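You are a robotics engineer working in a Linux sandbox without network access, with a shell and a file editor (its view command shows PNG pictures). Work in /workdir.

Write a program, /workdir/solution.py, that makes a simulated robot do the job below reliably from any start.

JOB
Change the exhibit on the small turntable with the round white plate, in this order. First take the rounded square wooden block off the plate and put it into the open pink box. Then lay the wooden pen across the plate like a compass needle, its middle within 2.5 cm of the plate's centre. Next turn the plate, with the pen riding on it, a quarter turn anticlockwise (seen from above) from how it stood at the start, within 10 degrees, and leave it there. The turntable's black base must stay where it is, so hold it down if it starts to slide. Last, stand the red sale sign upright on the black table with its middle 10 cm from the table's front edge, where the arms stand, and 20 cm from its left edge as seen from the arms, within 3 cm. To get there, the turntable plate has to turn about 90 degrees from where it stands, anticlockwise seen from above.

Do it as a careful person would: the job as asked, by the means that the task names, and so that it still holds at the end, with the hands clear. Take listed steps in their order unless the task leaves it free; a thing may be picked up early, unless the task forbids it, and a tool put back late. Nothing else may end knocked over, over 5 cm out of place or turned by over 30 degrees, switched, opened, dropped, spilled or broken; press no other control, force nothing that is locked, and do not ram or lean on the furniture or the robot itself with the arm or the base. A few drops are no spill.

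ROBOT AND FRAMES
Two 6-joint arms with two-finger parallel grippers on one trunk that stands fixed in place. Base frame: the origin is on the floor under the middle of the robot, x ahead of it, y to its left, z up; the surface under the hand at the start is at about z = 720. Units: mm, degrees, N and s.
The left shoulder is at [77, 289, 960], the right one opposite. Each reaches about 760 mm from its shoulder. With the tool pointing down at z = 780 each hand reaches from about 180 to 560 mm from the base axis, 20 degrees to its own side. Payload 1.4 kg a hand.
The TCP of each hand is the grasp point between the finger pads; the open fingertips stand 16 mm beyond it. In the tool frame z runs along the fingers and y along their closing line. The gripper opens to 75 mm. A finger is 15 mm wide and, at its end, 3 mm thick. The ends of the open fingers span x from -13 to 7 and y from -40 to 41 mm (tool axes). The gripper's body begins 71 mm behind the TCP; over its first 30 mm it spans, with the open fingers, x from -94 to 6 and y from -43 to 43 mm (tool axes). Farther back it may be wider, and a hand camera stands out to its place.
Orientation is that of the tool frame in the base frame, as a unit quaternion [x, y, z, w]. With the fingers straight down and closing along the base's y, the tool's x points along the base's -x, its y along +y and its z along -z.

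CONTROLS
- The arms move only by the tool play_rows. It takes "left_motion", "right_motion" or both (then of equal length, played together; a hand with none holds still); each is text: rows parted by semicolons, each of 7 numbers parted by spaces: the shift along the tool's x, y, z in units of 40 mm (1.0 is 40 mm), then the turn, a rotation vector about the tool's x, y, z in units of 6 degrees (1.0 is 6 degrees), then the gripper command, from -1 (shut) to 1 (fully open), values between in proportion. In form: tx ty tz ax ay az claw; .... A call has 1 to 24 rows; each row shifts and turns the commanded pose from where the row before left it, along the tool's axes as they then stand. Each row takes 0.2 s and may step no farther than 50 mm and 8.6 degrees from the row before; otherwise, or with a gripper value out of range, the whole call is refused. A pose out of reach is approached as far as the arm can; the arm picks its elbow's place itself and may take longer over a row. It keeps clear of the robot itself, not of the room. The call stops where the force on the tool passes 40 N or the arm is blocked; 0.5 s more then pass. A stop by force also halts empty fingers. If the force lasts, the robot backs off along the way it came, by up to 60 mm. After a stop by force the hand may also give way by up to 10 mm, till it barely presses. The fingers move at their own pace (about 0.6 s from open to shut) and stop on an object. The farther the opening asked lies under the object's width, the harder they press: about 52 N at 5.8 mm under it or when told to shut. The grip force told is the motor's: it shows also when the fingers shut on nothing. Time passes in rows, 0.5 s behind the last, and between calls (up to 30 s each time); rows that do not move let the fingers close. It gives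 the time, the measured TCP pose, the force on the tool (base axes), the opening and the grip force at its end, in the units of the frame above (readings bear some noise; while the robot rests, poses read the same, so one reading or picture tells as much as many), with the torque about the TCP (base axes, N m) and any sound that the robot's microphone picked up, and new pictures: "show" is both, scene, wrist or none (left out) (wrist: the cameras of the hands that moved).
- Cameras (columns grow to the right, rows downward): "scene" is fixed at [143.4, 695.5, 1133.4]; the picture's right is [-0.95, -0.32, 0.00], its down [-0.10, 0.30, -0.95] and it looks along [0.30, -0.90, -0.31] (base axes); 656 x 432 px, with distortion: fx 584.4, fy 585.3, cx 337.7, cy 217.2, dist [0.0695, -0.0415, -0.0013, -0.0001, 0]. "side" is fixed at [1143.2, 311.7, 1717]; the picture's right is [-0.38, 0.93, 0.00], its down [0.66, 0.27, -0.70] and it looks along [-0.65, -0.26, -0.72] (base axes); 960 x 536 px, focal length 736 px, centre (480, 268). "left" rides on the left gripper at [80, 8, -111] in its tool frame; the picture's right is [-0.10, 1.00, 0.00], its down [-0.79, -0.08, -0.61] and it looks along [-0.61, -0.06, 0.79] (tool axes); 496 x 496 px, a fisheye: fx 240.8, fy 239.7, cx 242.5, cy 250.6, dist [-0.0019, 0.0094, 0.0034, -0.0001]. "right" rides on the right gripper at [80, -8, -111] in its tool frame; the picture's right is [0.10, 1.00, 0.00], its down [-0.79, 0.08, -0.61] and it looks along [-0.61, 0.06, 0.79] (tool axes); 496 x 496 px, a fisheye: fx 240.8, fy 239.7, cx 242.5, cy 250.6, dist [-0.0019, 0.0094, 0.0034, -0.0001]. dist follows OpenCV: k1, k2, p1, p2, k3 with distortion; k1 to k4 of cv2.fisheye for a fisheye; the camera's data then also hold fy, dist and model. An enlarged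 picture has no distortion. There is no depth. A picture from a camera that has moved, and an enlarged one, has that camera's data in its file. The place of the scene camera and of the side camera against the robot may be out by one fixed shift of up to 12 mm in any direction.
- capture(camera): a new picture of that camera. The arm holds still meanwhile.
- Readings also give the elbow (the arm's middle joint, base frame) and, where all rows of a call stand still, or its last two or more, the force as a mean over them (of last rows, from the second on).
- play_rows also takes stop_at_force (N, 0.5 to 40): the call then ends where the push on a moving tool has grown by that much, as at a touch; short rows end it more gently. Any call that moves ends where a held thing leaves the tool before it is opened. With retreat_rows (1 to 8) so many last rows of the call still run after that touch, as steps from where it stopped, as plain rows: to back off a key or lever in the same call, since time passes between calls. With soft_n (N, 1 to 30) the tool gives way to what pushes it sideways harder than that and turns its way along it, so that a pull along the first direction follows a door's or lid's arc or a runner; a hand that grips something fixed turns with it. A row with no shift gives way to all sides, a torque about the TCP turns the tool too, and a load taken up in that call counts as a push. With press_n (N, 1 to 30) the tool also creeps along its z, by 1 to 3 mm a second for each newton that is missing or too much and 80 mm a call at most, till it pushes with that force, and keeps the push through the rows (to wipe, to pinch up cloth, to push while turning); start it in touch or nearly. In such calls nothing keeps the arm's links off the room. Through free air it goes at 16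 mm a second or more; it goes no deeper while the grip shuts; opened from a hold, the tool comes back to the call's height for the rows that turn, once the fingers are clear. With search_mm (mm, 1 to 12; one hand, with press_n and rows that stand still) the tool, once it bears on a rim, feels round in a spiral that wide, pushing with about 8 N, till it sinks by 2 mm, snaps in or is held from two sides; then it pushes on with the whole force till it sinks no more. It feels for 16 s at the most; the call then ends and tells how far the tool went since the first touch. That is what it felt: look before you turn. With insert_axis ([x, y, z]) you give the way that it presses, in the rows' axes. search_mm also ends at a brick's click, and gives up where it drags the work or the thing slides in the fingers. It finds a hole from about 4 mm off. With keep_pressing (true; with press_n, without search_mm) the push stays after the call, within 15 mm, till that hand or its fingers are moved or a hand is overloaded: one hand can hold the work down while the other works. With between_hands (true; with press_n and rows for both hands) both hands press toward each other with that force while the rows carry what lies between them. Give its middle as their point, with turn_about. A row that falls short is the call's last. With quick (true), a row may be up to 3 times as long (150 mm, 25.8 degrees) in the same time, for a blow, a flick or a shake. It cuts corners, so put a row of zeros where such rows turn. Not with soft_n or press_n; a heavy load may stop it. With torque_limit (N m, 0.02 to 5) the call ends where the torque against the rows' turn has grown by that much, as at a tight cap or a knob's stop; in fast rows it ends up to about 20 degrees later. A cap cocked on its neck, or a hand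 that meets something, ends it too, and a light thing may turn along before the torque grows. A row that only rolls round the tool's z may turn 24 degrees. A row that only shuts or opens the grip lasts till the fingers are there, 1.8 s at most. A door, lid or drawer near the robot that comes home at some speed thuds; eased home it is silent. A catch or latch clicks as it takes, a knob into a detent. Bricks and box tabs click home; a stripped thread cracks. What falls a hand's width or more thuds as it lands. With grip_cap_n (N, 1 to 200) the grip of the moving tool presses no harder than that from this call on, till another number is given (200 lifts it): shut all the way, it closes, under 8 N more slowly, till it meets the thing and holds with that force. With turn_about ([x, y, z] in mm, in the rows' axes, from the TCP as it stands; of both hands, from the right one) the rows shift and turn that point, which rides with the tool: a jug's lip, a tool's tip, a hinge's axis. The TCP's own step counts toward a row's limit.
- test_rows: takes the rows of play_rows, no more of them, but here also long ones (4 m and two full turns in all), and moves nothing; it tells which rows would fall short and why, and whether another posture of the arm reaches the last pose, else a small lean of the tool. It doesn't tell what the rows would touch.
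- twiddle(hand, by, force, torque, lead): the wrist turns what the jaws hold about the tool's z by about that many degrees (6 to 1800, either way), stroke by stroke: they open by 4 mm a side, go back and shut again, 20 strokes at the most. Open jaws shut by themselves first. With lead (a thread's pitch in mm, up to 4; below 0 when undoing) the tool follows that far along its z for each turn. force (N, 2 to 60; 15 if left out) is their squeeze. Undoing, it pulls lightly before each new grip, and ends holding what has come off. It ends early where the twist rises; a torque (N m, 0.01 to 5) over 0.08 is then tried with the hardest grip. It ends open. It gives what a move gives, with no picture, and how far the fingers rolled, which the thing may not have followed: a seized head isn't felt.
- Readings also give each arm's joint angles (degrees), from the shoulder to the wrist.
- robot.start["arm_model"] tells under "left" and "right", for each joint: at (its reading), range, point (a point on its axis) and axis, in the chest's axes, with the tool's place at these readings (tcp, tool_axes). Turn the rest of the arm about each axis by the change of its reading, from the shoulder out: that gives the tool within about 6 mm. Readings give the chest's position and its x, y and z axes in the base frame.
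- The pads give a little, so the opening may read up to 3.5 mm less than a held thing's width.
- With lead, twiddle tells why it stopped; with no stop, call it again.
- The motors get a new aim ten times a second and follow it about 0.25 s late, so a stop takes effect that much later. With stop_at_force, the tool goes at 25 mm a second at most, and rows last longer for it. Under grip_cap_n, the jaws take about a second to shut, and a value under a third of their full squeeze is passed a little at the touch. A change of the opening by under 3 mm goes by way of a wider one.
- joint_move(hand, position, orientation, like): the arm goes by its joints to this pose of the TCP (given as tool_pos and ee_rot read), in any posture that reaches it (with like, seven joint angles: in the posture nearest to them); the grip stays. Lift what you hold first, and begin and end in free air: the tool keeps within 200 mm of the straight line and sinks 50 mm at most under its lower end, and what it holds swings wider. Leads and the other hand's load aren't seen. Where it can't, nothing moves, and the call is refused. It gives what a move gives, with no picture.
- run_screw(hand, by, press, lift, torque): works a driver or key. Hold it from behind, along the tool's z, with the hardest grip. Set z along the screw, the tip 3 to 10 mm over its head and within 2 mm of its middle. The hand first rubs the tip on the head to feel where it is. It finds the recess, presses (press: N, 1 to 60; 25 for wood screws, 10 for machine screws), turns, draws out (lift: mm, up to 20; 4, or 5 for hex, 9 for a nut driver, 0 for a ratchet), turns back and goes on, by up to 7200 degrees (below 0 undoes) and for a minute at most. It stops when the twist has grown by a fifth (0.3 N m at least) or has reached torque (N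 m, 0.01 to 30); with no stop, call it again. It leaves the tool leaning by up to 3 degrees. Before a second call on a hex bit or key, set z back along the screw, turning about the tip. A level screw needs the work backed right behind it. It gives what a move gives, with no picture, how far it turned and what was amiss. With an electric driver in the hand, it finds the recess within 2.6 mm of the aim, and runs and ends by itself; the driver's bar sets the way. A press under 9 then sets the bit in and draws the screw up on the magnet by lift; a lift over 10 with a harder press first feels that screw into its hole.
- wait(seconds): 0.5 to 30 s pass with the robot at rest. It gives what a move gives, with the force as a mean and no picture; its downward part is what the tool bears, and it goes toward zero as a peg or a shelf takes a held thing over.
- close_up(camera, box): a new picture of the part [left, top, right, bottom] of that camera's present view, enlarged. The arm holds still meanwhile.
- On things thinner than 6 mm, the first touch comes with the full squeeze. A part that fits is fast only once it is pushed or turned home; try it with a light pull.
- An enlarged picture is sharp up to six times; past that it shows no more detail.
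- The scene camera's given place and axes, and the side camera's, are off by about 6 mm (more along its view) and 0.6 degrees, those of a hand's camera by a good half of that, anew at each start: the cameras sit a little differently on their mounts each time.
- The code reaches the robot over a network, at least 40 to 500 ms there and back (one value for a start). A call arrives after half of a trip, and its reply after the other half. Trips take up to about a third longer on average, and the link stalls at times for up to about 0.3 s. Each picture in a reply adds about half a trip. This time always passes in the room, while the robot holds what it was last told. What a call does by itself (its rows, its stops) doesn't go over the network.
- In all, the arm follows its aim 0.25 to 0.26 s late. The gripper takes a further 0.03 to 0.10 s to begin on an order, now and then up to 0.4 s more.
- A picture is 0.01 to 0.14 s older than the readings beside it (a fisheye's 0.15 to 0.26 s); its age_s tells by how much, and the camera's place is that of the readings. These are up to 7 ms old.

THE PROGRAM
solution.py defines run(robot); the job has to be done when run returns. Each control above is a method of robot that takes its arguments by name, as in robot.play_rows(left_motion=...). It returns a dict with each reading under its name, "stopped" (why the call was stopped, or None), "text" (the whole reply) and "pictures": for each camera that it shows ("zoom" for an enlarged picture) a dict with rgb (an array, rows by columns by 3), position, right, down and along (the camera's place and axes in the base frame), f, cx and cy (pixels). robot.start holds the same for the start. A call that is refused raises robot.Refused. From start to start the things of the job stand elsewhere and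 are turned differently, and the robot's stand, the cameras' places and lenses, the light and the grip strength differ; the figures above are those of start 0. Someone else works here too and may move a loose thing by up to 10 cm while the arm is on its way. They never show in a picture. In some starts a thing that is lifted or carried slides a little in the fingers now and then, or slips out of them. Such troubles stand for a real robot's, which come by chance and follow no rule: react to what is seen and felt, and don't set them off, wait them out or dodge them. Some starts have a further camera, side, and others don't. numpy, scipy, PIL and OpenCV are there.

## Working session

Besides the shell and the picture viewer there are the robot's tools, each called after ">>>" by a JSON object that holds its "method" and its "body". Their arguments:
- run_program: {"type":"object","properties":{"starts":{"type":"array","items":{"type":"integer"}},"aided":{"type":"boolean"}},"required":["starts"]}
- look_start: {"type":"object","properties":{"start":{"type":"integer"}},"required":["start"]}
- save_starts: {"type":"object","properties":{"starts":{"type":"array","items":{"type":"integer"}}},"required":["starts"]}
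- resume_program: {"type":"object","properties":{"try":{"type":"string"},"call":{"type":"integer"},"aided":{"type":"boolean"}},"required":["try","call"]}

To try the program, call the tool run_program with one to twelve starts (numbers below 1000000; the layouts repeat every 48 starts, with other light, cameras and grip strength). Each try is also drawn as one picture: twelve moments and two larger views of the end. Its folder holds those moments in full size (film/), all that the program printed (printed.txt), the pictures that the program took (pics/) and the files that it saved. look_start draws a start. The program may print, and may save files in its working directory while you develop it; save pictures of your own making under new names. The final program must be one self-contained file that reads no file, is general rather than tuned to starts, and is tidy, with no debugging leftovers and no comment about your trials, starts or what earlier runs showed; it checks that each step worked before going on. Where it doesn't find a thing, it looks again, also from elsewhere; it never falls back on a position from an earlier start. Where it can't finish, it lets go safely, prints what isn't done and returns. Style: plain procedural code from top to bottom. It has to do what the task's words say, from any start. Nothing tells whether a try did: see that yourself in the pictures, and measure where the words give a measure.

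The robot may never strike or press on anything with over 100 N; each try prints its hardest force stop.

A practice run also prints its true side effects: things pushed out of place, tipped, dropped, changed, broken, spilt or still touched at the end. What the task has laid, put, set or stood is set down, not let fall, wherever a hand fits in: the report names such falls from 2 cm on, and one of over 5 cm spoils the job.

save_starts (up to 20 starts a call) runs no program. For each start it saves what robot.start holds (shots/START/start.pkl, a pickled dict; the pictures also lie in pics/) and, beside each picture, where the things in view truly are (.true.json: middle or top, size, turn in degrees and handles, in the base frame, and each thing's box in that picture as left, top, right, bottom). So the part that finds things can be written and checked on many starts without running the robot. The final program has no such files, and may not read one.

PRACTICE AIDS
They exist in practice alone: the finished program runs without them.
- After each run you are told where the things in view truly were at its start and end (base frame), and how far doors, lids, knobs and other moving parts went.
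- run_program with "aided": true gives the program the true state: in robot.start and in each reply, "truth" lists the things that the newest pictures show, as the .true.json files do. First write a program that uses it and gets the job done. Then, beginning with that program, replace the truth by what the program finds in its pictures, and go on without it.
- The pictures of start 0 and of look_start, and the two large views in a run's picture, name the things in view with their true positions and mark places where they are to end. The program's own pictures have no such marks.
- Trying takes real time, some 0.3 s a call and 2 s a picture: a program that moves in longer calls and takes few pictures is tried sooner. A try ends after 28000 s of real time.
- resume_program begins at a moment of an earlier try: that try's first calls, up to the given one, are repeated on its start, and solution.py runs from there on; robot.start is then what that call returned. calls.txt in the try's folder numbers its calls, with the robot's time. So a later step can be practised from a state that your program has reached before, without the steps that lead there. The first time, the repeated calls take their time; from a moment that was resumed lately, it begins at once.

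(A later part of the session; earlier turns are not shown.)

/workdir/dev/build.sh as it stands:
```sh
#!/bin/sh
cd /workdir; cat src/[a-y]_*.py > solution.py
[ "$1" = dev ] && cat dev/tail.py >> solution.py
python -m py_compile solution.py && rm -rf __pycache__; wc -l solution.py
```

>>> {"method": "run_program", "body": {"starts": [1044,1045,1046,1047,1048,1049,1050,1051,1052,1053,1054,1055], "aided": false}}

```text
start 1044: the program ran to its end; ended at 219 s after 135 calls; force stops 0; side effects: none; picture: runs/043_start1044/film.png
truly, at the start (base frame, mm): wooden soap bar middle [430.0, -110.0, 782.0], turned -90.0 degrees; gift box top [397.0, -451.0, 724.0], turned 112.0 degrees; wooden pen middle [376.0, 36.0, 741.0], turned 0.0 degrees; show turntable top top [430.0, -100.0, 762.0], turned -90.0 degrees; turntable plate middle [430.0, -100.0, 758.0], turned to 0.0 degrees (shut 0.0, open 360.0); sale sign middle [654.0, 21.0, 805.0], turned -90.0 degrees; display table front strip top [355.0, -350.0, 720.0], turned -90.0 degrees; show turntable middle [411.0, -100.0, 736.0], turned -90.0 degrees; turntable key middle [318.0, -100.0, 745.0], slid to -0.0 (shut 0.0, open 3.0); gift box middle [397.0, -451.0, 746.0], turned 112.0 degrees; near case latch middle [683.0, -374.0, 888.0], turned to 176.0 degrees (shut 0.0, open 176.0)
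truly, at the end (base frame, mm): wooden soap bar middle [396.0, -454.0, 743.0], turned 168.0 degrees; gift box top [397.0, -451.0, 724.0], turned 112.0 degrees; wooden pen middle [427.0, -103.0, 783.0], turned 50.0 degrees; show turntable top top [430.0, -100.0, 762.0], turned 1.0 degrees; turntable plate middle [430.0, -100.0, 758.0], turned to 90.8 degrees (shut 0.0, open 360.0); sale sign middle [319.0, 120.0, 805.0], turned -91.0 degrees; display table front strip top [355.0, -350.0, 720.0], turned -90.0 degrees; show turntable middle [411.0, -100.0, 736.0], turned -90.0 degrees; gift box middle [397.0, -451.0, 746.0], turned 112.0 degrees; turntable key middle [318.0, -100.0, 745.0], slid to -0.0 (shut 0.0, open 3.0)
truly, parts that move: turntable plate turns from 0 (shut) to 360 (open) degrees: 0 at the start, -2.8 to 90.8 on the way, 90.8 at the end; turntable key slides from 0 (shut) to 3 (open) mm: -0 at the start, -0 to -0 on the way, -0 at the end; near case latch turns from 0 (shut) to 176 (open) degrees: 176 at the start, 176 to 176 on the way, 176 at the end; near stay arm turns from -4 (shut) to 175 (open) degrees: -0 at the start, -0 to -0 on the way, -0 at the end
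done

start 1045: the program ran to its end; ended at 215 s after 149 calls; force stops 0; side effects: none; picture: runs/043_start1045/film.png
truly, at the start (base frame, mm): wooden soap bar middle [480.0, -110.0, 782.0], turned -90.0 degrees; gift box top [425.0, -419.0, 724.0], turned 0.0 degrees; wooden pen middle [492.0, 141.0, 741.0], turned 0.0 degrees; show turntable top top [480.0, -100.0, 762.0], turned -90.0 degrees; turntable plate middle [480.0, -100.0, 758.0], turned to 0.0 degrees (shut 0.0, open 360.0); sale sign middle [627.0, 60.0, 805.0], turned -90.0 degrees; display table front strip top [405.0, -350.0, 720.0], turned -90.0 degrees; show turntable middle [461.0, -100.0, 736.0], turned -90.0 degrees; turntable key middle [368.0, -100.0, 745.0], slid to -0.0 (shut 0.0, open 3.0); gift box middle [425.0, -419.0, 746.0], turned 0.0 degrees
truly, at the end (base frame, mm): wooden soap bar middle [421.0, -419.0, 743.0], turned 171.0 degrees; gift box top [425.0, -419.0, 724.0], turned 0.0 degrees; wooden pen middle [478.0, -103.0, 783.0], turned 45.0 degrees; show turntable top top [480.0, -100.0, 762.0], turned 0.0 degrees; turntable plate middle [480.0, -100.0, 758.0], turned to 90.1 degrees (shut 0.0, open 360.0); sale sign middle [359.0, 127.0, 805.0], turned -89.0 degrees; display table front strip top [405.0, -350.0, 720.0], turned -90.0 degrees; show turntable middle [461.0, -100.0, 736.0], turned -90.0 degrees; gift box middle [425.0, -419.0, 746.0], turned 0.0 degrees; turntable key middle [368.0, -100.0, 745.0], slid to -0.0 (shut 0.0, open 3.0); near case latch middle [733.0, -374.0, 888.0], turned to 176.0 degrees (shut 0.0, open 176.0)
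truly, parts that move: turntable plate turns from 0 (shut) to 360 (open) degrees: 0 at the start, -1.6 to 90.1 on the way, 90.1 at the end; turntable key slides from 0 (shut) to 3 (open) mm: -0 at the start, -0 to -0 on the way, -0 at the end; near case latch turns from 0 (shut) to 176 (open) degrees: 176 at the start, 176 to 176 on the way, 176 at the end; near stay arm turns from -4 (shut) to 175 (open) degrees: -0 at the start, -0 to -0 on the way, -0 at the end
done

start 1046: the program ran to its end; ended at 366 s after 186 calls; force stops 0; side effects: none; picture: runs/043_start1046/film.png
truly, at the start (base frame, mm): wooden soap bar middle [430.0, -60.0, 782.0], turned -90.0 degrees; gift box top [304.0, -391.0, 724.0], turned 163.0 degrees; wooden pen middle [458.0, 76.0, 741.0], turned 0.0 degrees; show turntable top top [430.0, -50.0, 762.0], turned -90.0 degrees; turntable plate middle [430.0, -50.0, 758.0], turned to 0.0 degrees (shut 0.0, open 360.0); sale sign middle [559.0, 187.0, 805.0], turned -90.0 degrees; display table front strip top [355.0, -300.0, 720.0], turned -90.0 degrees; show turntable middle [411.0, -50.0, 736.0], turned -90.0 degrees; turntable key middle [318.0, -50.0, 745.0], slid to -0.0 (shut 0.0, open 3.0); gift box middle [304.0, -391.0, 746.0], turned 163.0 degrees; near case latch middle [683.0, -324.0, 888.0], turned to 176.0 degrees (shut 0.0, open 176.0)
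truly, at the end (base frame, mm): wooden soap bar middle [302.0, -390.0, 743.0], turned -139.0 degrees; gift box top [304.0, -391.0, 724.0], turned 163.0 degrees; wooden pen middle [428.0, -50.0, 783.0], turned 52.0 degrees; show turntable top top [430.0, -50.0, 762.0], turned 0.0 degrees; turntable plate middle [430.0, -50.0, 758.0], turned to 90.3 degrees (shut 0.0, open 360.0); sale sign middle [315.0, 172.0, 805.0], turned -90.0 degrees; display table front strip top [355.0, -300.0, 720.0], turned -90.0 degrees; show turntable middle [411.0, -50.0, 736.0], turned -90.0 degrees; gift box middle [304.0, -391.0, 746.0], turned 163.0 degrees; turntable key middle [318.0, -50.0, 745.0], slid to -0.0 (shut 0.0, open 3.0); near case latch middle [683.0, -324.0, 888.0], turned to 176.0 degrees (shut 0.0, open 176.0); near stay arm middle [538.0, -694.0, 982.0], turned to -0.0 degrees (shut -4.0, open 175.0)
truly, parts that move: turntable plate turns from 0 (shut) to 360 (open) degrees: 0 at the start, -7.5 to 90.3 on the way, 90.3 at the end; turntable key slides from 0 (shut) to 3 (open) mm: -0 at the start, -0 to -0 on the way, -0 at the end; near case latch turns from 0 (shut) to 176 (open) degrees: 176 at the start, 176 to 176 on the way, 176 at the end; near stay arm turns from -4 (shut) to 175 (open) degrees: -0 at the start, -0 to -0 on the way, -0 at the end
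setback: the fingers missed the block
done

start 1047: the program ran to its end; ended at 195 s after 130 calls; force stops 0; side effects: none; picture: runs/043_start1047/film.png
truly, at the start (base frame, mm): wooden soap bar middle [430.0, -10.0, 782.0], turned -90.0 degrees; gift box top [420.0, -356.0, 724.0], turned 72.0 degrees; wooden pen middle [329.0, 235.0, 741.0], turned 0.0 degrees; show turntable top top [430.0, 0.0, 762.0], turned -90.0 degrees; turntable plate middle [430.0, 0.0, 758.0], turned to 0.0 degrees (shut 0.0, open 360.0); sale sign middle [659.0, 113.0, 805.0], turned -90.0 degrees; display table front strip top [355.0, -250.0, 720.0], turned -90.0 degrees; show turntable middle [411.0, 0.0, 736.0], turned -90.0 degrees; turntable key middle [318.0, 0.0, 745.0], slid to -0.0 (shut 0.0, open 3.0); gift box middle [420.0, -356.0, 746.0], turned 72.0 degrees; near case latch middle [683.0, -274.0, 888.0], turned to 176.0 degrees (shut 0.0, open 176.0)
truly, at the end (base frame, mm): wooden soap bar middle [418.0, -359.0, 743.0], turned 175.0 degrees; gift box top [420.0, -356.0, 724.0], turned 72.0 degrees; wooden pen middle [428.0, -1.0, 783.0], turned 49.0 degrees; show turntable top top [430.0, 0.0, 762.0], turned -1.0 degrees; turntable plate middle [430.0, 0.0, 758.0], turned to 89.1 degrees (shut 0.0, open 360.0); sale sign middle [317.0, 225.0, 805.0], turned -81.0 degrees; display table front strip top [355.0, -250.0, 720.0], turned -90.0 degrees; show turntable middle [411.0, 0.0, 736.0], turned -90.0 degrees; gift box middle [420.0, -356.0, 746.0], turned 72.0 degrees; near case latch middle [683.0, -274.0, 888.0], turned to 176.0 degrees (shut 0.0, open 176.0); turntable key middle [318.0, 0.0, 745.0], slid to -0.0 (shut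 0.0, open 3.0); near stay arm middle [538.0, -644.0, 982.0], turned to -0.0 degrees (shut -4.0, open 175.0); wooden perfume bottle middle [656.0, -604.0, 928.0], turned 92.0 degrees; large wooden spanner middle [737.0, -468.0, 931.0], turned 1.0 degrees
truly, parts that move: turntable plate turns from 0 (shut) to 360 (open) degrees: 0 at the start, -5.5 to 89.1 on the way, 89.1 at the end; turntable key slides from 0 (shut) to 3 (open) mm: -0 at the start, -0 to -0 on the way, -0 at the end; near case latch turns from 0 (shut) to 176 (open) degrees: 176 at the start, 176 to 176 on the way, 176 at the end; near stay arm turns from -4 (shut) to 175 (open) degrees: -0 at the start, -0 to -0 on the way, -0 at the end
done

start 1048: the program ran to its end; ended at 246 s after 146 calls; force stops 0; side effects: none; picture: runs/043_start1048/film.png
truly, at the start (base frame, mm): wooden soap bar middle [430.0, -110.0, 782.0], turned -90.0 degrees; gift box top [422.0, -367.0, 724.0], turned -70.0 degrees; wooden pen middle [465.0, 77.0, 741.0], turned 0.0 degrees; show turntable top top [430.0, -100.0, 762.0], turned -90.0 degrees; turntable plate middle [430.0, -100.0, 758.0], turned to 0.0 degrees (shut 0.0, open 360.0); sale sign middle [694.0, -14.0, 805.0], turned -90.0 degrees; display table front strip top [355.0, -350.0, 720.0], turned -90.0 degrees; show turntable middle [411.0, -100.0, 736.0], turned -90.0 degrees; turntable key middle [318.0, -100.0, 745.0], slid to -0.0 (shut 0.0, open 3.0); gift box middle [422.0, -367.0, 746.0], turned -70.0 degrees; near case latch middle [683.0, -374.0, 888.0], turned to 176.0 degrees (shut 0.0, open 176.0)
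truly, at the end (base frame, mm): wooden soap bar middle [420.0, -369.0, 743.0], turned 175.0 degrees; gift box top [422.0, -367.0, 724.0], turned -70.0 degrees; wooden pen middle [429.0, -104.0, 783.0], turned 44.0 degrees; show turntable top top [430.0, -100.0, 762.0], turned 0.0 degrees; turntable plate middle [430.0, -100.0, 758.0], turned to 89.7 degrees (shut 0.0, open 360.0); sale sign middle [312.0, 120.0, 805.0], turned -91.0 degrees; display table front strip top [355.0, -350.0, 720.0], turned -90.0 degrees; show turntable middle [411.0, -100.0, 736.0], turned -90.0 degrees; gift box middle [422.0, -367.0, 746.0], turned -70.0 degrees; turntable key middle [318.0, -100.0, 745.0], slid to -0.0 (shut 0.0, open 3.0); near case latch middle [683.0, -374.0, 888.0], turned to 176.0 degrees (shut 0.0, open 176.0)
truly, parts that move: turntable plate turns from 0 (shut) to 360 (open) degrees: 0 at the start, -0.1 to 89.7 on the way, 89.7 at the end; turntable key slides from 0 (shut) to 3 (open) mm: -0 at the start, -0 to -0 on the way, -0 at the end; near case latch turns from 0 (shut) to 176 (open) degrees: 176 at the start, 176 to 176 on the way, 176 at the end; near stay arm turns from -4 (shut) to 175 (open) degrees: -0 at the start, -0 to -0 on the way, -0 at the end
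done

start 1049: the program ran to its end; ended at 295 s after 182 calls; force stops 0; side effects: none; picture: runs/043_start1049/film.png
truly, at the start (base frame, mm): wooden soap bar middle [480.0, -10.0, 782.0], turned -90.0 degrees; gift box top [402.0, -287.0, 724.0], turned 71.0 degrees; wooden pen middle [390.0, 202.0, 741.0], turned 0.0 degrees; show turntable top top [480.0, 0.0, 762.0], turned -90.0 degrees; turntable plate middle [480.0, 0.0, 758.0], turned to 0.0 degrees (shut 0.0, open 360.0); sale sign middle [751.0, 138.0, 805.0], turned -90.0 degrees; display table front strip top [405.0, -250.0, 720.0], turned -90.0 degrees; show turntable middle [461.0, 0.0, 736.0], turned -90.0 degrees; turntable key middle [368.0, 0.0, 745.0], slid to -0.0 (shut 0.0, open 3.0); gift box middle [402.0, -287.0, 746.0], turned 71.0 degrees
truly, at the end (base frame, mm): wooden soap bar middle [399.0, -288.0, 743.0], turned -179.0 degrees; gift box top [402.0, -287.0, 724.0], turned 71.0 degrees; wooden pen middle [479.0, 0.0, 783.0], turned 52.0 degrees; show turntable top top [480.0, 0.0, 762.0], turned -2.0 degrees; turntable plate middle [480.0, 0.0, 758.0], turned to 88.5 degrees (shut 0.0, open 360.0); sale sign middle [363.0, 229.0, 805.0], turned -89.0 degrees; display table front strip top [405.0, -250.0, 720.0], turned -90.0 degrees; show turntable middle [461.0, 0.0, 736.0], turned -90.0 degrees; gift box middle [402.0, -287.0, 746.0], turned 71.0 degrees; turntable key middle [368.0, 0.0, 745.0], slid to -0.0 (shut 0.0, open 3.0); near case latch middle [733.0, -274.0, 888.0], turned to 176.0 degrees (shut 0.0, open 176.0); near stay arm middle [588.0, -644.0, 982.0], turned to -0.0 degrees (shut -4.0, open 175.0)
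truly, parts that move: turntable plate turns from 0 (shut) to 360 (open) degrees: 0 at the start, -3.2 to 88.5 on the way, 88.5 at the end; turntable key slides from 0 (shut) to 3 (open) mm: -0 at the start, -0 to -0 on the way, -0 at the end; near case latch turns from 0 (shut) to 176 (open) degrees: 176 at the start, 176 to 176 on the way, 176 at the end; near stay arm turns from -4 (shut) to 175 (open) degrees: -0 at the start, -0 to -0 on the way, -0 at the end
setback: the fingers missed the block
setback: the sign isn't at its place, facing the front
done

start 1050: the program ran to its end; ended at 324 s after 195 calls; force stops 0; side effects: none; picture: runs/043_start1050/film.png
truly, at the start (base frame, mm): wooden soap bar middle [430.0, -60.0, 782.0], turned -90.0 degrees; gift box top [400.0, -289.0, 724.0], turned 112.0 degrees; wooden pen middle [315.0, 175.0, 741.0], turned 0.0 degrees; show turntable top top [430.0, -50.0, 762.0], turned -90.0 degrees; turntable plate middle [430.0, -50.0, 758.0], turned to 0.0 degrees (shut 0.0, open 360.0); sale sign middle [729.0, 70.0, 805.0], turned -90.0 degrees; display table front strip top [355.0, -300.0, 720.0], turned -90.0 degrees; show turntable middle [411.0, -50.0, 736.0], turned -90.0 degrees; turntable key middle [318.0, -50.0, 745.0], slid to -0.0 (shut 0.0, open 3.0); gift box middle [400.0, -289.0, 746.0], turned 112.0 degrees; near case latch middle [683.0, -324.0, 888.0], turned to 176.0 degrees (shut 0.0, open 176.0)
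truly, at the end (base frame, mm): wooden soap bar middle [398.0, -292.0, 743.0], turned -180.0 degrees; gift box top [400.0, -289.0, 724.0], turned 112.0 degrees; wooden pen middle [429.0, -50.0, 783.0], turned 50.0 degrees; show turntable top top [430.0, -50.0, 762.0], turned -1.0 degrees; turntable plate middle [430.0, -50.0, 758.0], turned to 89.2 degrees (shut 0.0, open 360.0); sale sign middle [314.0, 175.0, 805.0], turned -90.0 degrees; display table front strip top [355.0, -300.0, 720.0], turned -90.0 degrees; show turntable middle [411.0, -50.0, 736.0], turned -90.0 degrees; gift box middle [400.0, -289.0, 746.0], turned 112.0 degrees; turntable key middle [318.0, -50.0, 745.0], slid to -0.0 (shut 0.0, open 3.0); near case latch middle [683.0, -324.0, 888.0], turned to 176.0 degrees (shut 0.0, open 176.0); near stay arm middle [538.0, -694.0, 982.0], turned to -0.0 degrees (shut -4.0, open 175.0)
truly, parts that move: turntable plate turns from 0 (shut) to 360 (open) degrees: 0 at the start, -6.8 to 89.2 on the way, 89.2 at the end; turntable key slides from 0 (shut) to 3 (open) mm: -0 at the start, -0 to -0 on the way, -0 at the end; near case latch turns from 0 (shut) to 176 (open) degrees: 176 at the start, 176 to 176 on the way, 176 at the end; near stay arm turns from -4 (shut) to 175 (open) degrees: -0 at the start, -0 to -0 on the way, -0 at the end
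setback: the arm has no clear way to the place for the pen
setback: the sign isn't at its place, facing the front
done

start 1051: the program ran to its end; ended at 284 s after 160 calls; force stops 0; side effects: none; picture: runs/043_start1051/film.png
truly, at the start (base frame, mm): wooden soap bar middle [430.0, -60.0, 782.0], turned -90.0 degrees; gift box top [299.0, -295.0, 724.0], turned -33.0 degrees; wooden pen middle [464.0, 152.0, 741.0], turned 0.0 degrees; show turntable top top [430.0, -50.0, 762.0], turned -90.0 degrees; turntable plate middle [430.0, -50.0, 758.0], turned to 0.0 degrees (shut 0.0, open 360.0); sale sign middle [663.0, -64.0, 805.0], turned -90.0 degrees; display table front strip top [355.0, -300.0, 720.0], turned -90.0 degrees; show turntable middle [411.0, -50.0, 736.0], turned -90.0 degrees; turntable key middle [318.0, -50.0, 745.0], slid to -0.0 (shut 0.0, open 3.0); gift box middle [299.0, -295.0, 746.0], turned -33.0 degrees; near case latch middle [683.0, -324.0, 888.0], turned to 176.0 degrees (shut 0.0, open 176.0)
truly, at the end (base frame, mm): wooden soap bar middle [297.0, -297.0, 743.0], turned -117.0 degrees; gift box top [299.0, -295.0, 724.0], turned -33.0 degrees; wooden pen middle [426.0, -53.0, 783.0], turned 43.0 degrees; show turntable top top [430.0, -50.0, 762.0], turned -3.0 degrees; turntable plate middle [430.0, -50.0, 758.0], turned to 87.4 degrees (shut 0.0, open 360.0); sale sign middle [313.0, 175.0, 805.0], turned -89.0 degrees; display table front strip top [355.0, -300.0, 720.0], turned -90.0 degrees; show turntable middle [411.0, -50.0, 736.0], turned -90.0 degrees; gift box middle [299.0, -295.0, 746.0], turned -33.0 degrees; turntable key middle [318.0, -50.0, 745.0], slid to -0.0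 (shut 0.0, open 3.0); near case latch middle [683.0, -324.0, 888.0], turned to 176.0 degrees (shut 0.0, open 176.0); near stay arm middle [538.0, -694.0, 982.0], turned to -0.0 degrees (shut -4.0, open 175.0)
truly, parts that move: turntable plate turns from 0 (shut) to 360 (open) degrees: 0 at the start, -1.3 to 87.4 on the way, 87.4 at the end; turntable key slides from 0 (shut) to 3 (open) mm: -0 at the start, -0 to -0 on the way, -0 at the end; near case latch turns from 0 (shut) to 176 (open) degrees: 176 at the start, 176 to 176 on the way, 176 at the end; near stay arm turns from -4 (shut) to 175 (open) degrees: -0 at the start, -0 to -0 on the way, -0 at the end
setback: the sign isn't at its place, facing the front
done

start 1052: the program ran to its end; ended at 245 s after 154 calls; force stops 0; side effects: none; picture: runs/043_start1052/film.png
truly, at the start (base frame, mm): wooden soap bar middle [480.0, -10.0, 782.0], turned -90.0 degrees; gift box top [526.0, -183.0, 724.0], turned -6.0 degrees; wooden pen middle [446.0, 205.0, 741.0], turned 0.0 degrees; show turntable top top [480.0, 0.0, 762.0], turned -90.0 degrees; turntable plate middle [480.0, 0.0, 758.0], turned to 0.0 degrees (shut 0.0, open 360.0); sale sign middle [738.0, 226.0, 805.0], turned -90.0 degrees; display table front strip top [405.0, -250.0, 720.0], turned -90.0 degrees; show turntable middle [461.0, 0.0, 736.0], turned -90.0 degrees; turntable key middle [368.0, 0.0, 745.0], slid to -0.0 (shut 0.0, open 3.0); gift box middle [526.0, -183.0, 746.0], turned -6.0 degrees
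truly, at the end (base frame, mm): wooden soap bar middle [525.0, -186.0, 743.0], turned -174.0 degrees; gift box top [526.0, -183.0, 724.0], turned -6.0 degrees; wooden pen middle [480.0, -1.0, 783.0], turned 50.0 degrees; show turntable top top [480.0, 0.0, 762.0], turned -1.0 degrees; turntable plate middle [480.0, 0.0, 758.0], turned to 89.2 degrees (shut 0.0, open 360.0); sale sign middle [362.0, 228.0, 805.0], turned -89.0 degrees; display table front strip top [405.0, -250.0, 720.0], turned -90.0 degrees; show turntable middle [461.0, 0.0, 736.0], turned -90.0 degrees; gift box middle [526.0, -183.0, 746.0], turned -6.0 degrees; turntable key middle [368.0, 0.0, 745.0], slid to -0.0 (shut 0.0, open 3.0); near case latch middle [733.0, -274.0, 888.0], turned to 176.0 degrees (shut 0.0, open 176.0); near stay arm middle [588.0, -644.0, 982.0], turned to -0.0 degrees (shut -4.0, open 175.0)
truly, parts that move: turntable plate turns from 0 (shut) to 360 (open) degrees: 0 at the start, -2.9 to 89.2 on the way, 89.2 at the end; turntable key slides from 0 (shut) to 3 (open) mm: -0 at the start, -0 to -0 on the way, -0 at the end; near case latch turns from 0 (shut) to 176 (open) degrees: 176 at the start, 176 to 176 on the way, 176 at the end; near stay arm turns from -4 (shut) to 175 (open) degrees: -0 at the start, -0 to -0 on the way, -0 at the end
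setback: the sign isn't at its place, facing the front
done

start 1053: the program ran to its end; ended at 192 s after 121 calls; force stops 0; side effects: none; picture: runs/043_start1053/film.png
truly, at the start (base frame, mm): wooden soap bar middle [430.0, -60.0, 782.0], turned -90.0 degrees; gift box top [379.0, -405.0, 724.0], turned -124.0 degrees; wooden pen middle [371.0, 123.0, 741.0], turned 0.0 degrees; show turntable top top [430.0, -50.0, 762.0], turned -90.0 degrees; turntable plate middle [430.0, -50.0, 758.0], turned to 0.0 degrees (shut 0.0, open 360.0); sale sign middle [612.0, -20.0, 805.0], turned -90.0 degrees; display table front strip top [355.0, -300.0, 720.0], turned -90.0 degrees; show turntable middle [411.0, -50.0, 736.0], turned -90.0 degrees; turntable key middle [318.0, -50.0, 745.0], slid to -0.0 (shut 0.0, open 3.0); gift box middle [379.0, -405.0, 746.0], turned -124.0 degrees; near case latch middle [683.0, -324.0, 888.0], turned to 176.0 degrees (shut 0.0, open 176.0)
truly, at the end (base frame, mm): wooden soap bar middle [374.0, -406.0, 743.0], turned 174.0 degrees; gift box top [379.0, -405.0, 724.0], turned -124.0 degrees; wooden pen middle [428.0, -52.0, 783.0], turned 46.0 degrees; show turntable top top [430.0, -50.0, 762.0], turned -1.0 degrees; turntable plate middle [430.0, -50.0, 758.0], turned to 89.3 degrees (shut 0.0, open 360.0); sale sign middle [306.0, 172.0, 805.0], turned -84.0 degrees; display table front strip top [355.0, -300.0, 720.0], turned -90.0 degrees; show turntable middle [411.0, -50.0, 736.0], turned -90.0 degrees; gift box middle [379.0, -405.0, 746.0], turned -124.0 degrees; turntable key middle [318.0, -50.0, 745.0], slid to -0.0 (shut 0.0, open 3.0); near case latch middle [683.0, -324.0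, 888.0], turned to 176.0 degrees (shut 0.0, open 176.0); near stay arm middle [538.0, -694.0, 982.0], turned to -0.0 degrees (shut -4.0, open 175.0)
truly, parts that move: turntable plate turns from 0 (shut) to 360 (open) degrees: 0 at the start, -5.4 to 89.3 on the way, 89.3 at the end; turntable key slides from 0 (shut) to 3 (open) mm: -0 at the start, -0 to -0 on the way, -0 at the end; near case latch turns from 0 (shut) to 176 (open) degrees: 176 at the start, 176 to 176 on the way, 176 at the end; near stay arm turns from -4 (shut) to 175 (open) degrees: -0 at the start, -0 to -0 on the way, -0 at the end
done

start 1054: the program ran to its end; ended at 304 s after 181 calls; force stops 0; side effects: none; picture: runs/043_start1054/film.png
truly, at the start (base frame, mm): wooden soap bar middle [430.0, -10.0, 782.0], turned -90.0 degrees; gift box top [382.0, -197.0, 724.0], turned -16.0 degrees; wooden pen middle [338.0, 178.0, 741.0], turned 0.0 degrees; show turntable top top [430.0, 0.0, 762.0], turned -90.0 degrees; turntable plate middle [430.0, 0.0, 758.0], turned to 0.0 degrees (shut 0.0, open 360.0); sale sign middle [648.0, 206.0, 805.0], turned -90.0 degrees; display table front strip top [355.0, -250.0, 720.0], turned -90.0 degrees; show turntable middle [411.0, 0.0, 736.0], turned -90.0 degrees; gift box middle [382.0, -197.0, 746.0], turned -16.0 degrees; turntable key middle [318.0, 0.0, 745.0], slid to -0.0 (shut 0.0, open 3.0); near case latch middle [683.0, -274.0, 888.0], turned to 176.0 degrees (shut 0.0, open 176.0)
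truly, at the end (base frame, mm): wooden soap bar middle [381.0, -198.0, 743.0], turned -172.0 degrees; gift box top [382.0, -197.0, 724.0], turned -16.0 degrees; wooden pen middle [431.0, -2.0, 770.0], turned -130.0 degrees; show turntable top top [430.0, 0.0, 762.0], turned -1.0 degrees; turntable plate middle [430.0, 0.0, 758.0], turned to 89.4 degrees (shut 0.0, open 360.0); sale sign middle [306.0, 236.0, 805.0], turned -89.0 degrees; display table front strip top [355.0, -250.0, 720.0], turned -90.0 degrees; show turntable middle [411.0, 0.0, 736.0], turned -90.0 degrees; gift box middle [382.0, -197.0, 746.0], turned -16.0 degrees; near case latch middle [683.0, -274.0, 888.0], turned to 176.0 degrees (shut 0.0, open 176.0); turntable key middle [318.0, 0.0, 745.0], slid to -0.0 (shut 0.0, open 3.0); near stay arm middle [538.0, -644.0, 982.0], turned to -0.0 degrees (shut -4.0, open 175.0); wooden perfume bottle middle [656.0, -604.0, 928.0], turned 92.0 degrees
truly, parts that move: turntable plate turns from 0 (shut) to 360 (open) degrees: 0 at the start, -4.3 to 89.4 on the way, 89.4 at the end; turntable key slides from 0 (shut) to 3 (open) mm: -0 at the start, -0 to -0 on the way, -0 at the end; near case latch turns from 0 (shut) to 176 (open) degrees: 176 at the start, 176 to 176 on the way, 176 at the end; near stay arm turns from -4 (shut) to 175 (open) degrees: -0 at the start, -0 to -0 on the way, -0 at the end
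setback: the fingers missed the pen
done

start 1055: the program ran to its end; ended at 221 s after 140 calls; force stops 0; side effects: none; picture: runs/043_start1055/film.png
truly, at the start (base frame, mm): wooden soap bar middle [430.0, -110.0, 782.0], turned -90.0 degrees; gift box top [301.0, -372.0, 724.0], turned 94.0 degrees; wooden pen middle [412.0, 215.0, 741.0], turned 0.0 degrees; show turntable top top [430.0, -100.0, 762.0], turned -90.0 degrees; turntable plate middle [430.0, -100.0, 758.0], turned to 0.0 degrees (shut 0.0, open 360.0); sale sign middle [608.0, 77.0, 805.0], turned -90.0 degrees; display table front strip top [355.0, -350.0, 720.0], turned -90.0 degrees; show turntable middle [411.0, -100.0, 736.0], turned -90.0 degrees; turntable key middle [318.0, -100.0, 745.0], slid to -0.0 (shut 0.0, open 3.0); gift box middle [301.0, -372.0, 746.0], turned 94.0 degrees; near case latch middle [683.0, -374.0, 888.0], turned to 176.0 degrees (shut 0.0, open 176.0)
truly, at the end (base frame, mm): wooden soap bar middle [299.0, -374.0, 743.0], turned -127.0 degrees; gift box top [301.0, -372.0, 724.0], turned 94.0 degrees; wooden pen middle [427.0, -103.0, 783.0], turned 41.0 degrees; show turntable top top [430.0, -100.0, 762.0], turned -2.0 degrees; turntable plate middle [430.0, -100.0, 758.0], turned to 88.5 degrees (shut 0.0, open 360.0); sale sign middle [313.0, 126.0, 805.0], turned -90.0 degrees; display table front strip top [355.0, -350.0, 720.0], turned -90.0 degrees; show turntable middle [411.0, -100.0, 736.0], turned -90.0 degrees; gift box middle [301.0, -372.0, 746.0], turned 94.0 degrees; turntable key middle [318.0, -100.0, 745.0], slid to -0.0 (shut 0.0, open 3.0); near case latch middle [683.0, -374.0, 888.0], turned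 to 176.0 degrees (shut 0.0, open 176.0)
truly, parts that move: turntable plate turns from 0 (shut) to 360 (open) degrees: 0 at the start, -0.7 to 88.5 on the way, 88.5 at the end; turntable key slides from 0 (shut) to 3 (open) mm: -0 at the start, -0 to -0 on the way, -0 at the end; near case latch turns from 0 (shut) to 176 (open) degrees: 176 at the start, 176 to 176 on the way, 176 at the end
done
```

```bash
cd /workdir && cat dev/t_show.py | head -30; ls runs/043_start1050/pics | sed -n 1,40p | tr '\n' ' '; echo; ls runs/043_start1054/pics | sed -n 1,50p | tr '\n' ' '; echo; sed -n 36,62p runs/043_start1050/calls.txt | cut -c1-170
```

```text
import pickle,sys,cv2,numpy as np
start, log = pickle.load(open('runs/%s/log.pkl'%sys.argv[1],'rb'))
ims=[]
for n in map(int,sys.argv[2:]):
    p=list(log[n-1][2]['pictures'].values())[0]; im=cv2.resize(p['rgb'],(500,int(500*p['rgb'].shape[0]/p['rgb'].shape[1])),interpolation=cv2.INTER_AREA)
    im=np.pad(im,((0,max(0,500-im.shape[0])),(0,0),(0,0)))[:500].copy(); cv2.putText(im,str(n),(5,25),0,0.8,(255,0,255),2); ims.append(im)
while len(ims)%3: ims.append(ims[0]*0)
cv2.imwrite('dev/o.png',np.vstack([np.hstack(ims[i:i+3]) for i in range(0,len(ims),3)])[...,::-1])
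000_left.json 000_left.png 000_right.json 000_right.png 000_scene.json 000_scene.png 000_side.json 000_side.png 002_right.json 002_right.png 006_left.json 006_left.png 008_left.json 008_left.png 011_left.json 011_left.png 012_zoom.json 012_zoom.png 014_right.json 014_right.png 015_right.json 015_right.png 019_right.json 019_right.png 028_right.json 028_right.png 033_right.json 033_right.png 043_right.json 043_right.png 045_left.json 045_left.png 049_left.json 049_left.png 055_left.json 055_left.png 059_left.json 059_left.png 074_left.json 074_left.png 
000_left.json 000_left.png 000_right.json 000_right.png 000_scene.json 000_scene.png 000_side.json 000_side.png 002_right.json 002_right.png 006_left.json 006_left.png 008_left.json 008_left.png 011_left.json 011_left.png 012_zoom.json 012_zoom.png 014_right.json 014_right.png 015_right.json 015_right.png 019_right.json 019_right.png 027_right.json 027_right.png 031_right.json 031_right.png 042_right.json 042_right.png 044_left.json 044_left.png 048_left.json 048_left.png 059_left.json 059_left.png 062_left.json 062_left.png 064_left.json 064_left.png 067_left.json 067_left.png 069_left.json 069_left.png 070_left.json 070_left.png 079_right.json 079_right.png 087_right.json 087_right.png 
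36 57.7 s play_rows
37 57.9 s capture
38 62.9 s play_rows
39 64.0 s play_rows
40 64.3 s capture
41 66.8 s play_rows
42 68.3 s play_rows
43 70.0 s play_rows
44 71.9 s play_rows
45 72.1 s capture
46 77.5 s play_rows
47 78.6 s play_rows
48 78.8 s capture
49 80.3 s play_rows
50 81.4 s play_rows
51 82.5 s play_rows
52 83.6 s play_rows
53 84.7 s play_rows
54 85.8 s play_rows
55 87.3 s play_rows
56 89.5 s play_rows
57 93.0 s play_rows
58 94.5 s play_rows
59 98.0 s play_rows
60 98.2 s capture
61 99.7 s play_rows
62 99.9 s capture
```

```bash
cd /workdir && python - <<'E'
import cv2,numpy as np
fs=['043_start1050/pics/%s'%n for n in ('049_left','055_left','059_left','074_left')]+['043_start1054/pics/%s'%n for n in ('048_left','059_left','064_left','069_left')]
ims=[]
for f in fs:
    im=cv2.resize(cv2.imread('runs/'+f+'.png'),(380,380),interpolation=cv2.INTER_AREA); cv2.putText(im,f[9:13]+' '+f[-8:-5],(5,22),0,0.7,(255,0,255),2); ims.append(im)
cv2.imwrite('dev/o.png',np.vstack([np.hstack(ims[:4]),np.hstack(ims[4:])]))
E
```

```text
(no output)
```

View /workdir/dev/o.png

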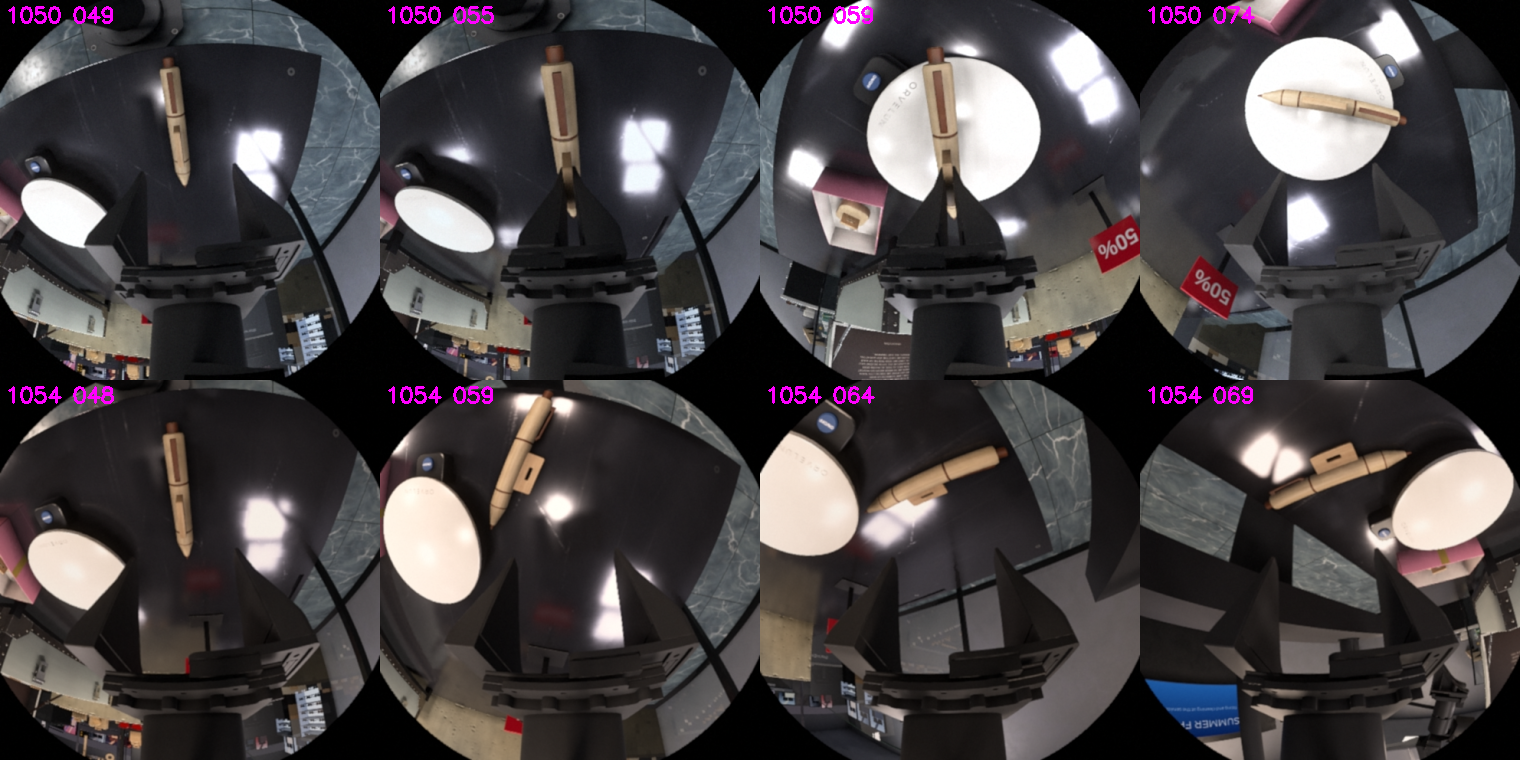

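```bash
cd /workdir && dev/build.sh dev && cat >> solution.py <<'E'
def _skip(*a, **k): pass
turn_the_plate = check_the_exhibit = stand_the_sign = _skip
E
```

```text
1427 solution.py
```

>>> {"method": "run_program", "body": {"starts": [1050], "aided": true}}

```text
start 1050: the program ran to its end; ended at 241 s after 124 calls; force stops 0; side effects: none; picture: runs/044_start1050/film.png
truly, at the start (base frame, mm): wooden soap bar middle [430.0, -60.0, 782.0], turned -90.0 degrees; gift box top [400.0, -289.0, 724.0], turned 112.0 degrees; wooden pen middle [315.0, 175.0, 741.0], turned 0.0 degrees; show turntable top top [430.0, -50.0, 762.0], turned -90.0 degrees; turntable plate middle [430.0, -50.0, 758.0], turned to 0.0 degrees (shut 0.0, open 360.0); sale sign middle [729.0, 70.0, 805.0], turned -90.0 degrees; display table front strip top [355.0, -300.0, 720.0], turned -90.0 degrees; show turntable middle [411.0, -50.0, 736.0], turned -90.0 degrees; turntable key middle [318.0, -50.0, 745.0], slid to -0.0 (shut 0.0, open 3.0); gift box middle [400.0, -289.0, 746.0], turned 112.0 degrees; near case latch middle [683.0, -324.0, 888.0], turned to 176.0 degrees (shut 0.0, open 176.0)
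truly, at the end (base frame, mm): wooden soap bar middle [400.0, -290.0, 743.0], turned 180.0 degrees; gift box top [400.0, -289.0, 724.0], turned 112.0 degrees; wooden pen middle [428.0, -49.0, 783.0], turned -40.0 degrees; show turntable top top [430.0, -50.0, 762.0], turned -90.0 degrees; turntable plate middle [430.0, -50.0, 758.0], turned to 0.5 degrees (shut 0.0, open 360.0); sale sign middle [729.0, 70.0, 805.0], turned -90.0 degrees; display table front strip top [355.0, -300.0, 720.0], turned -90.0 degrees; show turntable middle [411.0, -50.0, 736.0], turned -90.0 degrees; gift box middle [400.0, -289.0, 746.0], turned 112.0 degrees; turntable key middle [318.0, -50.0, 745.0], slid to -0.0 (shut 0.0, open 3.0); near case latch middle [683.0, -324.0, 888.0], turned to 176.0 degrees (shut 0.0, open 176.0); near stay arm middle [538.0, -694.0, 982.0], turned to -0.0 degrees (shut -4.0, open 175.0)
truly, parts that move: turntable plate turns from 0 (shut) to 360 (open) degrees: 0 at the start, 0 to 1.1 on the way, 0.5 at the end; turntable key slides from 0 (shut) to 3 (open) mm: -0 at the start, -0 to -0 on the way, -0 at the end; near case latch turns from 0 (shut) to 176 (open) degrees: 176 at the start, 176 to 176 on the way, 176 at the end; near stay arm turns from -4 (shut) to 175 (open) degrees: -0 at the start, -0 to -0 on the way, -0 at the end
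setback: the fingers missed the block
study q1.08 [449. -18. 778.] y88 t1 TRUE ([449.0, -23.0, 782.0], -92.0, 0)
setback: the arm has no clear way to the place for the pen
study q1.06 [430. -53. 780.] y-63 t1 TRUE ([429.0, -50.0, 783.0], -60.0, 0)
done
calls 124 pictures 36 cpu 47
```

```bash
cd /workdir && grep -n -B22 -A6 "no clear way" runs/044_start1050/trace.txt | cut -c1-220
```

```text
116-61-62 l lay_the_pen>transfer>pick_up>advance>move 11 [313 178 837] y-4 p5 err [-0.9 -0.4 -0.2] 0.3 gap 74.9 F [0 0 0]
117-63 LOOK lay_the_pen>transfer>pick_up
118-    plate q0.99 at [412.2 -56.2 762. ] yaw 0 tilt 0  TRUE [430.0, -50.0, 758.0] yaw None tilt None 0.9
119-    pen q0.97 at [315.7 172.2 720. ] yaw -4 tilt 0  TRUE [315.0, 175.0, 741.0] yaw 0.0 tilt 0 
120-    level [5.1 1.4 1.2]
121-64-64 l lay_the_pen>transfer>pick_up>move 1 [319 172 787] y-4 p10 err [-0.8  1.5 -0.5] 0.3 gap 50.9 F [1 1 2]
122-65-65 l lay_the_pen>transfer>pick_up>move 1 [319 172 762] y-4 p10 err [-0.9  0.1  0.2] 0.1 gap 50.9 F [0 0 2]
123-67-67 l lay_the_pen>transfer>pick_up>move 1 [318 171 803] y-4 p10 err [ 0.2 -0.2 -0.6] 0.8 gap 6.1 F [ 0  2 -4]
124-68 LOOK lay_the_pen>transfer>carry
125-    held q0.93/0.93 [317.1 172.2 759.4] yaw -4 tilt 1 change [ 1.7 -0.1  0.   0.  -0.  -0.1] TRUE ([315.0, 175.0, 780.0], 0.0, 1)
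126-    plate q0.99 at [413.6 -56.6 762. ] yaw 0 tilt 0  TRUE [430.0, -50.0, 758.0] yaw None tilt None 0.9
127-    level [4.1 1.2 1.3]
128-69-69 l lay_the_pen>transfer>carry>advance>move 19 [414 -58 835] y-45 p10 err [-0.5  0.   0.1] 0.3 gap 6.1 F [-7  7 -1]
129-70 LOOK lay_the_pen>transfer>carry
130-    held q0.90/0.95 [413.9 -56.2 792.1] yaw -45 tilt 0 change [ 0.2  0.6 -0.   0.   0.   0.1] TRUE ([410.0, -47.0, 810.0], -41.0, 0)
131-    plate q0.99 at [433.3 -59.2 762. ] yaw 0 tilt 0  TRUE [430.0, -50.0, 758.0] yaw None tilt None 0.9
132-    level [0.4 1.9 0.7]
133-71-71 l lay_the_pen>transfer>carry>advance>move 2 [432 -61 835] y-64 p10 err [ 1.  -0.9  1.1] 0.2 gap 6.1 F [ 1 -2  1]
134-72 LOOK lay_the_pen>transfer>carry
135-    held q0.69/0.93 [434.8 -61.2 785. ] yaw -64 tilt 0 change [ 1.2 -0.  -8.1 -0.1 -0.3 -0. ] TRUE ([429.0, -51.0, 812.0], -60.0, 2)
136-    plate q0.91 at [436.1 -58.3 762. ] yaw 0 tilt 0  TRUE [430.0, -50.0, 758.0] yaw None tilt None 0.9
137-    level [0.5 2.1 0.8]
138:## setback: the arm has no clear way to the place for the pen
139-73-73 l clear_hands>let_go>lower>move 1 [433 -62 831] y-64 p10 err [-1.7  1.3 -6. ] 0.7 gap 6.1 F [ 2 -2  0]
140-74-74 l clear_hands>let_go>lower>move 1 [433 -62 820] y-64 p10 err [1.1 0.7 2.3] 0.4 gap 6.1 F [ 6 -7  0]
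141-75-75 l clear_hands>let_go>lower>move 1 [433 -62 817] y-64 p10 err [ 0.8 -3.2  3.6] 0.9 gap 6.1 F [-2  2  1]
142-76-76 l clear_hands>let_go>lower>move 1 [433 -62 816] y-64 p10 err [-3.2  3.8 -3.5] 1.3 gap 6.1 F [-4  5  0]
143-77-77 l clear_hands>let_go>lower>move 1 [433 -62 808] y-64 p10 err [ 1.5 -1.6  3.2] 0.5 gap 6.1 F [ 2 -1  0]
144-78-78 l clear_hands>let_go>lower>move 1 [433 -62 806] y-64 p10 err [ 1.6 -0.7  4.8] 0.6 gap 6.1 F [ 2 -4  3]
```

```bash
cd /workdir && dev/build.sh && md5sum solution.py dev/final_v4.py
```

```text
1363 solution.py
dfb6374b91d26b87d75984ef9768b952  solution.py
dfb6374b91d26b87d75984ef9768b952  dev/final_v4.py
```

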